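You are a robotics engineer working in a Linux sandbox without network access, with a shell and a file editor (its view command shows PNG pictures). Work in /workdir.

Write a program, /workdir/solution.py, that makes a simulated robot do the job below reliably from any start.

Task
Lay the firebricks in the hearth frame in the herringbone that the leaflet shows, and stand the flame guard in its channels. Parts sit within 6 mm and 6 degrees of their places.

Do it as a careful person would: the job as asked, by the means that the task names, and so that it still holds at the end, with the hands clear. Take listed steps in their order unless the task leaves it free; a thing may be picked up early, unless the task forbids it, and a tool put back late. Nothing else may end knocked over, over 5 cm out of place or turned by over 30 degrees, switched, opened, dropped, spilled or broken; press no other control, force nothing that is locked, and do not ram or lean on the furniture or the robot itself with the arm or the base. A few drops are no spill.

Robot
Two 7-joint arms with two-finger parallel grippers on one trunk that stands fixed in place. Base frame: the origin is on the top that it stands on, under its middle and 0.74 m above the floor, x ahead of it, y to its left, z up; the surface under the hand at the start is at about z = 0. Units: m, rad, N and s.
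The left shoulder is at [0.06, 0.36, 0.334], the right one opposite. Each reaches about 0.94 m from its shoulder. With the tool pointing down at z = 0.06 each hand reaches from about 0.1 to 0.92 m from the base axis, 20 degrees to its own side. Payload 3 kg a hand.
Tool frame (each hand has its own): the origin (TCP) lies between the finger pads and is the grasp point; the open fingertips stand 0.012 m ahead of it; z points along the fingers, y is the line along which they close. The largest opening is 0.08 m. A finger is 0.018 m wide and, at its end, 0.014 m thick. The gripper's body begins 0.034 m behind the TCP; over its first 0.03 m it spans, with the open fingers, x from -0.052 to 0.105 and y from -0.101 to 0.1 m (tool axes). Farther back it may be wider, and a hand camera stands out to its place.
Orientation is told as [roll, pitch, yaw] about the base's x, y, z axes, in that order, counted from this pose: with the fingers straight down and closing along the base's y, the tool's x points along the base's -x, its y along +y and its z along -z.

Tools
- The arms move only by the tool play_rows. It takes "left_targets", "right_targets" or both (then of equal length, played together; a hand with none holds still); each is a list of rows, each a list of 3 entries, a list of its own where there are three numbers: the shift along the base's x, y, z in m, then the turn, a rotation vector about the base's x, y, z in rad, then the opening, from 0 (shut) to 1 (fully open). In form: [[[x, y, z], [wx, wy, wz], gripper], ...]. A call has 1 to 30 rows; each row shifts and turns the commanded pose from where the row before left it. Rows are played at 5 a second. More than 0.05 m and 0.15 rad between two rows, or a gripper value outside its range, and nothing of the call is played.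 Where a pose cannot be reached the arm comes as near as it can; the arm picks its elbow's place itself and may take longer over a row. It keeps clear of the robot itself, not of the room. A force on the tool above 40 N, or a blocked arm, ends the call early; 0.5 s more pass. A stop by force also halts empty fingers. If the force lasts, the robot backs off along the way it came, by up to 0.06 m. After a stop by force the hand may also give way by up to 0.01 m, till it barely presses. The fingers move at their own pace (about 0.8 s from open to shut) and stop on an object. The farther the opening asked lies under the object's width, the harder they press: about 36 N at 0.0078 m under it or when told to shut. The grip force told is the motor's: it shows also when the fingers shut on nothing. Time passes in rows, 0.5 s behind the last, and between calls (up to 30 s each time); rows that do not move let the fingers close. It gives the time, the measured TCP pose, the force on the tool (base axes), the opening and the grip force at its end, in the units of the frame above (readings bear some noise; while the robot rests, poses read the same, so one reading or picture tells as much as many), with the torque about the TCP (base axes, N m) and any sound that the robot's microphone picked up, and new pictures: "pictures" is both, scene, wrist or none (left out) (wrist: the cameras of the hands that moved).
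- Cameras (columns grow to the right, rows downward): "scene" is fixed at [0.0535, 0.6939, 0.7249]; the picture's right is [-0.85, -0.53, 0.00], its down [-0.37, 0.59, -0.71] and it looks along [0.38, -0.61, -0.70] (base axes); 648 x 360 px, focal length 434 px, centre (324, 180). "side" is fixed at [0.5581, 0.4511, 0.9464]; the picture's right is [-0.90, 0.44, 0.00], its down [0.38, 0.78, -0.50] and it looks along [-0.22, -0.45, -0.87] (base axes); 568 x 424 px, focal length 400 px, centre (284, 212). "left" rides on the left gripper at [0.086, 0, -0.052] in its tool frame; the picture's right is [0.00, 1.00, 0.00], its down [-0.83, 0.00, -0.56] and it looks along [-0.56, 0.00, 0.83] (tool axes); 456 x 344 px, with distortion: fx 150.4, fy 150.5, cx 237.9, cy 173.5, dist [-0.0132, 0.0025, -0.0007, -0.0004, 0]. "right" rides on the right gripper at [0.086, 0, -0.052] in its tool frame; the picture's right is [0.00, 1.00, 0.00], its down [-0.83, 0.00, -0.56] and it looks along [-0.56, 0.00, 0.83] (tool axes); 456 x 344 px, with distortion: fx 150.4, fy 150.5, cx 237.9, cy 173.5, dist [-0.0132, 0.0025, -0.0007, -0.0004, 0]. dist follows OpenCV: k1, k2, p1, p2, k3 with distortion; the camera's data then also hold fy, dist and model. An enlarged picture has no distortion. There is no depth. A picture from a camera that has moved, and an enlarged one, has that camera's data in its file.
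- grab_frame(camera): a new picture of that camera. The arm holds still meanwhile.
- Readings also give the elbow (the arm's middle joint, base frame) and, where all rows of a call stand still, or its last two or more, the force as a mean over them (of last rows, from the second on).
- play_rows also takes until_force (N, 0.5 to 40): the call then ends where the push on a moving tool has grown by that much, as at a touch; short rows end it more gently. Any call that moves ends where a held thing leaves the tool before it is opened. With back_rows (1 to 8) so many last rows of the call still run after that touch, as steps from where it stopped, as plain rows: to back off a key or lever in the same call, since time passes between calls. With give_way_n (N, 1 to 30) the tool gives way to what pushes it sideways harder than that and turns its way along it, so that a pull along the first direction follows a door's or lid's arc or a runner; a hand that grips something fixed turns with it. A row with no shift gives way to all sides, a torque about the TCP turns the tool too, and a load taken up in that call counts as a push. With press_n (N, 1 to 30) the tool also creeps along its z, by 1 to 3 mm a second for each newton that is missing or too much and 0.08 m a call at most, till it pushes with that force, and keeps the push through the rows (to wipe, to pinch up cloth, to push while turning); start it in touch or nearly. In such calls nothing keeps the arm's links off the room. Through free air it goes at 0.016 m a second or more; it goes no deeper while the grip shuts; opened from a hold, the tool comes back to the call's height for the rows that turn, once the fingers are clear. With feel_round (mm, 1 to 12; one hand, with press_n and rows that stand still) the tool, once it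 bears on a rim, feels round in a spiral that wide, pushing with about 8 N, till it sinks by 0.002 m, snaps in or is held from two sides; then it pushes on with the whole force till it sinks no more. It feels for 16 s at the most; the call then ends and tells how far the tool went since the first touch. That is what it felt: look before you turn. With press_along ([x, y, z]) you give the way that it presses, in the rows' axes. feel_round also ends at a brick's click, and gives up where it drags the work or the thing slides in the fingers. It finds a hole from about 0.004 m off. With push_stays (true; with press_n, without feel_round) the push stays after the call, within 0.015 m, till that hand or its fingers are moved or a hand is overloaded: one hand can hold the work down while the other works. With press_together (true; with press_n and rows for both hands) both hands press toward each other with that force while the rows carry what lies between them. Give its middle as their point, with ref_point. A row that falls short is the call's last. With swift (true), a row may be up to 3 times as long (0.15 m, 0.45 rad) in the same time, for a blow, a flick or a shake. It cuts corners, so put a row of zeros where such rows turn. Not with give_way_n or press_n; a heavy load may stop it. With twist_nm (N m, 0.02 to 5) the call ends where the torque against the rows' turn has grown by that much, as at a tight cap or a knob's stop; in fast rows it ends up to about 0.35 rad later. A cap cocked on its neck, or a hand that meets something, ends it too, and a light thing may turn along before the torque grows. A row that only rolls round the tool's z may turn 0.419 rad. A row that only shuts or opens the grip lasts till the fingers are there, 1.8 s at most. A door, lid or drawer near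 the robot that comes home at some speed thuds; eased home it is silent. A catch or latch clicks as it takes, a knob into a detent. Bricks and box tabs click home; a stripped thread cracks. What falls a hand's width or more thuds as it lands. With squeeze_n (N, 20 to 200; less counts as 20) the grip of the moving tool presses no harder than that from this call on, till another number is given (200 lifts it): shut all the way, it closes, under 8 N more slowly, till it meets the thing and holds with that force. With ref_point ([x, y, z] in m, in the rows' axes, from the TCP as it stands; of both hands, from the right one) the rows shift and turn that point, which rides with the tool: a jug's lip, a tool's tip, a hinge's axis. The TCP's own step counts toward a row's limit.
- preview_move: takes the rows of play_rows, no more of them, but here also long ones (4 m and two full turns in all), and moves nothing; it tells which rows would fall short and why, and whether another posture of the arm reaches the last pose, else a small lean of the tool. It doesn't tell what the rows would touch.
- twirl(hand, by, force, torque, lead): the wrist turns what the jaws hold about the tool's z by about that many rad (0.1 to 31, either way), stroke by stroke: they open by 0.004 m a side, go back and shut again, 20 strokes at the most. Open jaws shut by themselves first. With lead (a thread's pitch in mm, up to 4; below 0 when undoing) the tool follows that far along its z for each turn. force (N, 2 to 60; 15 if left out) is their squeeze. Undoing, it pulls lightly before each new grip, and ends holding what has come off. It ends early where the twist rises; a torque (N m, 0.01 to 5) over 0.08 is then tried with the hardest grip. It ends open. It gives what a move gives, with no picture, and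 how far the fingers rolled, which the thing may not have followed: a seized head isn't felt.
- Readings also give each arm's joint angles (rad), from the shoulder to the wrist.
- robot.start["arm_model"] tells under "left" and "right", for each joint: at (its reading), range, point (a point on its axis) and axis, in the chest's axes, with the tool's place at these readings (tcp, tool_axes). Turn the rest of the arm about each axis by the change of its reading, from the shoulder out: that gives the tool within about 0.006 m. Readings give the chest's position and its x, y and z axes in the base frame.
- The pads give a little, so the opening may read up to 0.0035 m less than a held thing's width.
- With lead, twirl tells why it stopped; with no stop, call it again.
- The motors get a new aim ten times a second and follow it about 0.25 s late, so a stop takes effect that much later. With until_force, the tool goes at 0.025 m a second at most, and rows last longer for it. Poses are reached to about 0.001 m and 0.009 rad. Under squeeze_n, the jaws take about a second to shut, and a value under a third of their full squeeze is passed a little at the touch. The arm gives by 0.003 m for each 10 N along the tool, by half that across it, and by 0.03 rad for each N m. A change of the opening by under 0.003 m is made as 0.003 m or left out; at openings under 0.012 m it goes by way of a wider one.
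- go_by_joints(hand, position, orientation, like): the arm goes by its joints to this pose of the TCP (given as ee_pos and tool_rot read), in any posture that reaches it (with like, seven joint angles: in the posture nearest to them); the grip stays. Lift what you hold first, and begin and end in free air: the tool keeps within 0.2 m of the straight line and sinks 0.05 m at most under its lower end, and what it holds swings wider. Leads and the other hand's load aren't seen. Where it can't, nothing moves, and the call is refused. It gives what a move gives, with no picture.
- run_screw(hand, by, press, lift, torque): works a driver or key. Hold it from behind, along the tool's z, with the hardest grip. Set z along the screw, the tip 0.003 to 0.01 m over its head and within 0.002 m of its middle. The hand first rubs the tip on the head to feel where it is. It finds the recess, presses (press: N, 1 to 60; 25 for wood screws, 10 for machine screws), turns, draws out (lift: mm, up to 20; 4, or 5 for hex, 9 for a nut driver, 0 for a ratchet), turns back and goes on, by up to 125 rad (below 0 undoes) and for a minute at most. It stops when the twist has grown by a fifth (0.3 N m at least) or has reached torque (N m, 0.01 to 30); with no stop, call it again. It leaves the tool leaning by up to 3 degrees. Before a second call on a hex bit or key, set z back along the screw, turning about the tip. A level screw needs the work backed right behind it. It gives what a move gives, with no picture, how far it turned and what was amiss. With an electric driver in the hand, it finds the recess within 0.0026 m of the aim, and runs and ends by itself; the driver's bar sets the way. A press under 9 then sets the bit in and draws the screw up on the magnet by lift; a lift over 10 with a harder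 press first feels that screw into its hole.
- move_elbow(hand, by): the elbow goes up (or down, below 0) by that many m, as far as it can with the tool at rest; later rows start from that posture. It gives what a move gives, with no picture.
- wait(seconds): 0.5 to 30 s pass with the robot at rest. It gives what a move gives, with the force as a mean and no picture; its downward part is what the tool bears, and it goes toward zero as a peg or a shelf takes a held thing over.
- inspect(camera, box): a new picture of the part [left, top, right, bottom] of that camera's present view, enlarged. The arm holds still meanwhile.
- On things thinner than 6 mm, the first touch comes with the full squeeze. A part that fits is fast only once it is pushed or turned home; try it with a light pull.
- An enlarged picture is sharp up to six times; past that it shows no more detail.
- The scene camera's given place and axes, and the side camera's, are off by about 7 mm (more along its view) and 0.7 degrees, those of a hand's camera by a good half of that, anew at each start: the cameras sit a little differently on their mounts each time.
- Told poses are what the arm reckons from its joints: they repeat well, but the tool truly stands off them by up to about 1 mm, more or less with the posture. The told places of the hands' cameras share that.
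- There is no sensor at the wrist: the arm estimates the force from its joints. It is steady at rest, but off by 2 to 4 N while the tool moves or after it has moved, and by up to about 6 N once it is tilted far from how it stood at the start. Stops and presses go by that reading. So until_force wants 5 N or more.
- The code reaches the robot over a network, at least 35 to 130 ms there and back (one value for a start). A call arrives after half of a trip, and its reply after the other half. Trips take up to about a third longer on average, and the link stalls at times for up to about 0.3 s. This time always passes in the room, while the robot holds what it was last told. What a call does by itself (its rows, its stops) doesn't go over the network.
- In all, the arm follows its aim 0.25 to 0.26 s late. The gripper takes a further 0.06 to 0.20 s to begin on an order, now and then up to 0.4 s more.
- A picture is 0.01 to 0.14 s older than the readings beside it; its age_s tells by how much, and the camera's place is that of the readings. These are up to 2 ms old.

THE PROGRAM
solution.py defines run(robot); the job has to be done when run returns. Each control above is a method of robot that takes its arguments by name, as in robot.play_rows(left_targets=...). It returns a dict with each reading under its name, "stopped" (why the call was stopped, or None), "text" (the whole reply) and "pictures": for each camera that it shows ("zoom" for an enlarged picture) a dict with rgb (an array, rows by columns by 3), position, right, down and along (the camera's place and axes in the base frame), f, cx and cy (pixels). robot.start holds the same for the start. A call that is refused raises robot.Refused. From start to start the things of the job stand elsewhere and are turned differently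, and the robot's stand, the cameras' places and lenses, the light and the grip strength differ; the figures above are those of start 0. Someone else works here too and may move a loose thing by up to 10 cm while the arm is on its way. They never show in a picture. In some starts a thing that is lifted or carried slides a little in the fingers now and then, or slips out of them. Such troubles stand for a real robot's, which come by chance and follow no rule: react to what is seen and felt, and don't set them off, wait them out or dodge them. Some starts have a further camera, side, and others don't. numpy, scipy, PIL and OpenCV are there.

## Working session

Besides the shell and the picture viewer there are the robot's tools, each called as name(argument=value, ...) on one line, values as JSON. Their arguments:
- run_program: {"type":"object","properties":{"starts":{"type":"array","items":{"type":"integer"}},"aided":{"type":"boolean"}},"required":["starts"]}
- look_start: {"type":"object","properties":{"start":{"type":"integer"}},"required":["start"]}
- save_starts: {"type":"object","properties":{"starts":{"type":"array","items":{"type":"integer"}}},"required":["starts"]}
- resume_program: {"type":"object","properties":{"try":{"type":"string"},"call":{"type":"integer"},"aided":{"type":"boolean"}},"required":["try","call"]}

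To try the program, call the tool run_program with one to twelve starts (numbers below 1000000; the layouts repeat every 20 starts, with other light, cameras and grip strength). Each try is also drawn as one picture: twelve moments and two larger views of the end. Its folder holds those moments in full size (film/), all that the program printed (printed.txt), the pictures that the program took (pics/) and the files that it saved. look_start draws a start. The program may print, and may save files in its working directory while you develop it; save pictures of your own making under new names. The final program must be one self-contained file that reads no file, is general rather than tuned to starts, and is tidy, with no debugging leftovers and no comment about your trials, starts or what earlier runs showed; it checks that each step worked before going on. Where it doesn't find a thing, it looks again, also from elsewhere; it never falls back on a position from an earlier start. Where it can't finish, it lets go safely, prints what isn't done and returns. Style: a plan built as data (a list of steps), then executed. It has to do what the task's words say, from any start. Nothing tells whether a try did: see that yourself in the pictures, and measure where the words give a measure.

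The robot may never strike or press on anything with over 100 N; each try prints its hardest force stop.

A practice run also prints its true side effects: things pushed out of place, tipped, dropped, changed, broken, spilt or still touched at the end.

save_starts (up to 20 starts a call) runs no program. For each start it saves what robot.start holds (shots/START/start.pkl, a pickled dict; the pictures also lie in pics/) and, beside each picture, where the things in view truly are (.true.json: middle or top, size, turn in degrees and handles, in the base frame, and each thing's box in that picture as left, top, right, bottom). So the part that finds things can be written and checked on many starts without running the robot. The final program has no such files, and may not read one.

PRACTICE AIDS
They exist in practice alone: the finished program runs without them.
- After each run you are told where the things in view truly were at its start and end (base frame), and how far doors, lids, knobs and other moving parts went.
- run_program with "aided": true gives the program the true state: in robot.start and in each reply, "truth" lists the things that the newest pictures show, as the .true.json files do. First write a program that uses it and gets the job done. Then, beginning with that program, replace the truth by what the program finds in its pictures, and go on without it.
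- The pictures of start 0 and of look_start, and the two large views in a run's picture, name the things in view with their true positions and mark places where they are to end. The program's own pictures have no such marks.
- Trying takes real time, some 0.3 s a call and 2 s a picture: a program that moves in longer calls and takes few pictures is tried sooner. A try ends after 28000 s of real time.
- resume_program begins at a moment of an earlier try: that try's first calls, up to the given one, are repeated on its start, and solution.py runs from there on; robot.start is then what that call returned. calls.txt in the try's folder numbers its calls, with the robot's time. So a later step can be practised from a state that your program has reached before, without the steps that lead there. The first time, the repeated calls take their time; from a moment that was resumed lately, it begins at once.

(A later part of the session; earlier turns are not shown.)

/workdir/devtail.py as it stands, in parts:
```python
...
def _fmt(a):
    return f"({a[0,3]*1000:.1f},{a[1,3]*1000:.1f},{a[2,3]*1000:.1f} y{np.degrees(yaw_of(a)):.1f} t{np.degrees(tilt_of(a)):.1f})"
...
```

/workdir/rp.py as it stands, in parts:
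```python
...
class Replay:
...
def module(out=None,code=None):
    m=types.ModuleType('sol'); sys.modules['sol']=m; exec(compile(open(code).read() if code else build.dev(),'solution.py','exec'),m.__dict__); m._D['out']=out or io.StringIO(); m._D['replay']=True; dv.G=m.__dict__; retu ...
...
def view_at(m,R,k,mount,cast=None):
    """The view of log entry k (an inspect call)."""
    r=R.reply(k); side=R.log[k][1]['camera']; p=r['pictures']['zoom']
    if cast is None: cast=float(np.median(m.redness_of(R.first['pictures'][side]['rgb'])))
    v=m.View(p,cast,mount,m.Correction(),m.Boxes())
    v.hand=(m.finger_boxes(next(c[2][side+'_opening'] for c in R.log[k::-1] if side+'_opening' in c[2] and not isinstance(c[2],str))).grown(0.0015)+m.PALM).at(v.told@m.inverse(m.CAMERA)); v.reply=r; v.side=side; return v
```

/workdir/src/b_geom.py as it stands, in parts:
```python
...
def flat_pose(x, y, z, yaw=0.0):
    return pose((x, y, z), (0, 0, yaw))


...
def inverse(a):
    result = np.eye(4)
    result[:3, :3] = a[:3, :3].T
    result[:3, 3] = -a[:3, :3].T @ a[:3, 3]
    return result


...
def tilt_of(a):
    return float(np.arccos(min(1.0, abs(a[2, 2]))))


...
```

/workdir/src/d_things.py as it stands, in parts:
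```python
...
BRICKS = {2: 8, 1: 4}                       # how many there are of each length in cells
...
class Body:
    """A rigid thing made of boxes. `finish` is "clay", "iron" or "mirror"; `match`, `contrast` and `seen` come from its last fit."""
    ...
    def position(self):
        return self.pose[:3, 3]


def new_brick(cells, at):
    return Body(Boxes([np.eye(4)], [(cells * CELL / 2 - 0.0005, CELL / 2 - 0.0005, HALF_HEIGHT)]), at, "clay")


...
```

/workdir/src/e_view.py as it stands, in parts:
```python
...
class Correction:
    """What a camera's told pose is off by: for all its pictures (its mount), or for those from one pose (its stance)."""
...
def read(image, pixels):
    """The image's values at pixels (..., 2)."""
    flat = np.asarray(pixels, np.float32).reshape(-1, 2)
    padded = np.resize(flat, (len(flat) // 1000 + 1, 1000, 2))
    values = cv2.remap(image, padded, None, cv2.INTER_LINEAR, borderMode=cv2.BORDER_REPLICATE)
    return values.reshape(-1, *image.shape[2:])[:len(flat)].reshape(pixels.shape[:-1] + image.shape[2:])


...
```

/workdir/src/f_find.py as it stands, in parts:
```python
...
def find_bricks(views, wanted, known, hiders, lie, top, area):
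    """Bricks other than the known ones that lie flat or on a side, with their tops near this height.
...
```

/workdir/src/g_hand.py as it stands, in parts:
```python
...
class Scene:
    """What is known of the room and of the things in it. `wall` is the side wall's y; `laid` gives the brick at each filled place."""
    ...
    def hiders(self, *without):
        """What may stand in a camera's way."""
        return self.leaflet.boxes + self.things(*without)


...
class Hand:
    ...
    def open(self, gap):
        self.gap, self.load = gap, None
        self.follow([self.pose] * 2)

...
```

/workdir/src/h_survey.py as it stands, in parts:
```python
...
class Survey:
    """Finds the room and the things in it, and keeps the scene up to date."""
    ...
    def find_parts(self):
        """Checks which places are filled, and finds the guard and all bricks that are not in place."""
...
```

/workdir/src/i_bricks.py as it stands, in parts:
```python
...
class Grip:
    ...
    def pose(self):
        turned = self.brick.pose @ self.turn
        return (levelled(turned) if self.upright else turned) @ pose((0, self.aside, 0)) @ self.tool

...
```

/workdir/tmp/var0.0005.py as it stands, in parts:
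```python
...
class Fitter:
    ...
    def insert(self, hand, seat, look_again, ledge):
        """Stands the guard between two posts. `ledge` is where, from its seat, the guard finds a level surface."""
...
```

```bash
cd /workdir && cat > tmp/bset.py <<'E'
"""Regression set for finding loose bricks: cases() -> (run,k); load(m,run,k) -> scene, areas, truth"""
import sys,re,glob,os; sys.path.insert(0,'/workdir')
import numpy as np, rp
N=r'([-\d.]+)'; PO=rf'\({N},{N},{N} y{N} t{N}\)'
def cases(pats=('040_*','043_*','049_*','052_*','032_start5[5-9]','032_start6*')):
    C=[]
    for pat in pats:
        for d in sorted(glob.glob('/workdir/runs/'+pat)):
            txt=open(d+'/out.txt').read()
            if 'calibrate right' not in txt: continue
            for k,l in re.findall(r'\[(\d+)\] find_parts laid (\d+)',txt):
                if int(l)<12: C.append((os.path.basename(d),int(k)))
    return C
def load(m,run,k):
    txt=open(f'runs/{run}/out.txt').read(); R=rp.Replay('runs/'+run)
    fp=lambda g:m.flat_pose(*(np.array(g[:3],float)/1000),np.radians(float(g[3])))
    mo={s:m.Correction(m.pose(np.array(a.split(),float)/1000,np.array(b.split(),float)/1000)) for s,a,b in re.findall(r'calibrate (\w+) \[([^\]]*)\] \[([^\]]*)\]',txt)}
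    sc=m.Scene(wall=float(re.search(r'wall '+N,txt)[1])); sc.leaflet=m.Body(m.SHEET,fp(re.findall(r'calibrate right.*leaflet '+PO,txt)[-1]),'mirror')
    sc.frame=m.Body(m.FRAME,fp(re.search(rf'\[{k}\] follow_hearth '+PO,txt).groups()),'iron')
    for i,g in enumerate(re.findall(rf'\[{k}\] is_seated True off\S+ \S+ \S+ (\d)'+PO,txt)): sc.laid[i]=m.new_brick(int(g[0]),fp(g[1:]))
    g=re.search(rf'\[{k}\] find_parts.*guard '+PO,txt)
    if g: sc.guard=m.Body(m.GUARD,fp(g.groups()),'mirror'); sc.holders=m.Body(m.POSTS,sc.guard.pose@m.inverse(m.GUARD_IN_POSTS),'iron')
    ks=[j for j in range(k) if R.log[j][0]=='inspect'][-12:]
    V=[rp.view_at(m,R,j,mo[R.log[j][1]['camera']]) for j in ks]
    assert [v.side for v in V]==['right']*8+['left']*4,[v.side for v in V]
    T={tuple(t['centre']):t for j in ks for t in R.log[j][2]['truth'] if 'firebrick' in t['name'] and 'leaf' not in t['name']}
    U=[]
    for c,t in T.items():
        if not any(np.linalg.norm(np.array(c)-u['centre'])<0.004 for u in U) and not any(np.linalg.norm(b.position-c)<0.008 for b in sc.laid.values()): U.append(t)
    y=sc.frame.position[1]
    return sc,[(V[:4],(0.10,0.66,-0.72,y-0.1)),(V[8:],(0.10,0.66,y+0.1,0.72)),(V[4:8],(0.10,0.60,y-0.2,y+0.2))],U
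def judge(m,loose,U):
    bad=[]; hit=set()
    for b in loose:
        i,t=min(enumerate(U),key=lambda it:np.linalg.norm(b.position-it[1]['centre'])) if U else (None,None)
        if t and np.linalg.norm(b.position-t['centre'])<0.012 and (t['name'][0]=='l')==(b.cells==2): hit.add(i)
        else: bad.append(f"FALSE {b.cells}{m._fmt(b.pose)} m{b.match:.2f}/{b.seen}")
    return bad+[f"MISSED {t['name'][:2]} {t['centre']} y{t['yaw']} t{t['tilt']}" for i,t in enumerate(U) if i not in hit]
E
cat > tmp/t100.py <<'E'
import sys; sys.path.insert(0,'/workdir'); sys.path.insert(0,'/workdir/tmp')
import numpy as np, rp, bset, time, pickle
from multiprocessing import Pool
m=rp.module()
def job(c):
    try: sc,areas,U=bset.load(m,*c)
    except Exception as e: return c,['SKIP '+repr(e)[:80]],0,[]
    t0=time.process_time(); rec=[]; ib=m.is_brick
    def spy(views,b,h):
        r=ib(views,b,h); d=min([np.linalg.norm(b.position-t['centre']) for t in U if (t['name'][0]=='l')==(b.cells==2)],default=1)
        if r: rec.append((b.cells,b.match,b.seen,b.contrast,d,m.tilt_of(b.pose),b.position.copy()))
        return r
    m.is_brick=spy
    if hasattr(m.Survey,'find_loose'): m.Survey(sc,None,None).find_loose(areas)
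    else:
      for (lie,top),(views,area) in m.itertools.product(((m.FLAT,0.028),(m.FLAT,0.048),(m.ON_SIDE,0.053)),areas):
        known=sc.loose+list(sc.laid.values()); wanted={c:n-sum(b.cells==c for b in known) for c,n in m.BRICKS.items()}
        if any(wanted.values()): sc.loose+=m.find_bricks(views,wanted,known,sc.hiders(*known),lie,top,area)
    m.is_brick=ib
    return c,bset.judge(m,sc.loose,U),time.process_time()-t0,rec
if __name__=='__main__':
    C=bset.cases() if len(sys.argv)<3 else eval(sys.argv[2]); print(len(C),'cases',flush=True); out=[]
    with Pool(2) as p:
        for r in p.imap(job,C):
            out.append(r)
            if r[1]: print(r[0],f'{r[2]:.0f}s',' | '.join(r[1]),flush=True)
    pickle.dump(out,open(f'tmp/b_{sys.argv[1]}.pkl','wb')); print('bad',sum(bool(r[1]) for r in out),'time',sum(r[2] for r in out))
E
export OMP_NUM_THREADS=1; python tmp/t100.py base > tmp/b_base.txt 2>&1; cat tmp/b_base.txt
```

```text
Still running in the background as job /tmp/bash_jobs.1000/a5341e13bf1e (pid 13503).
```

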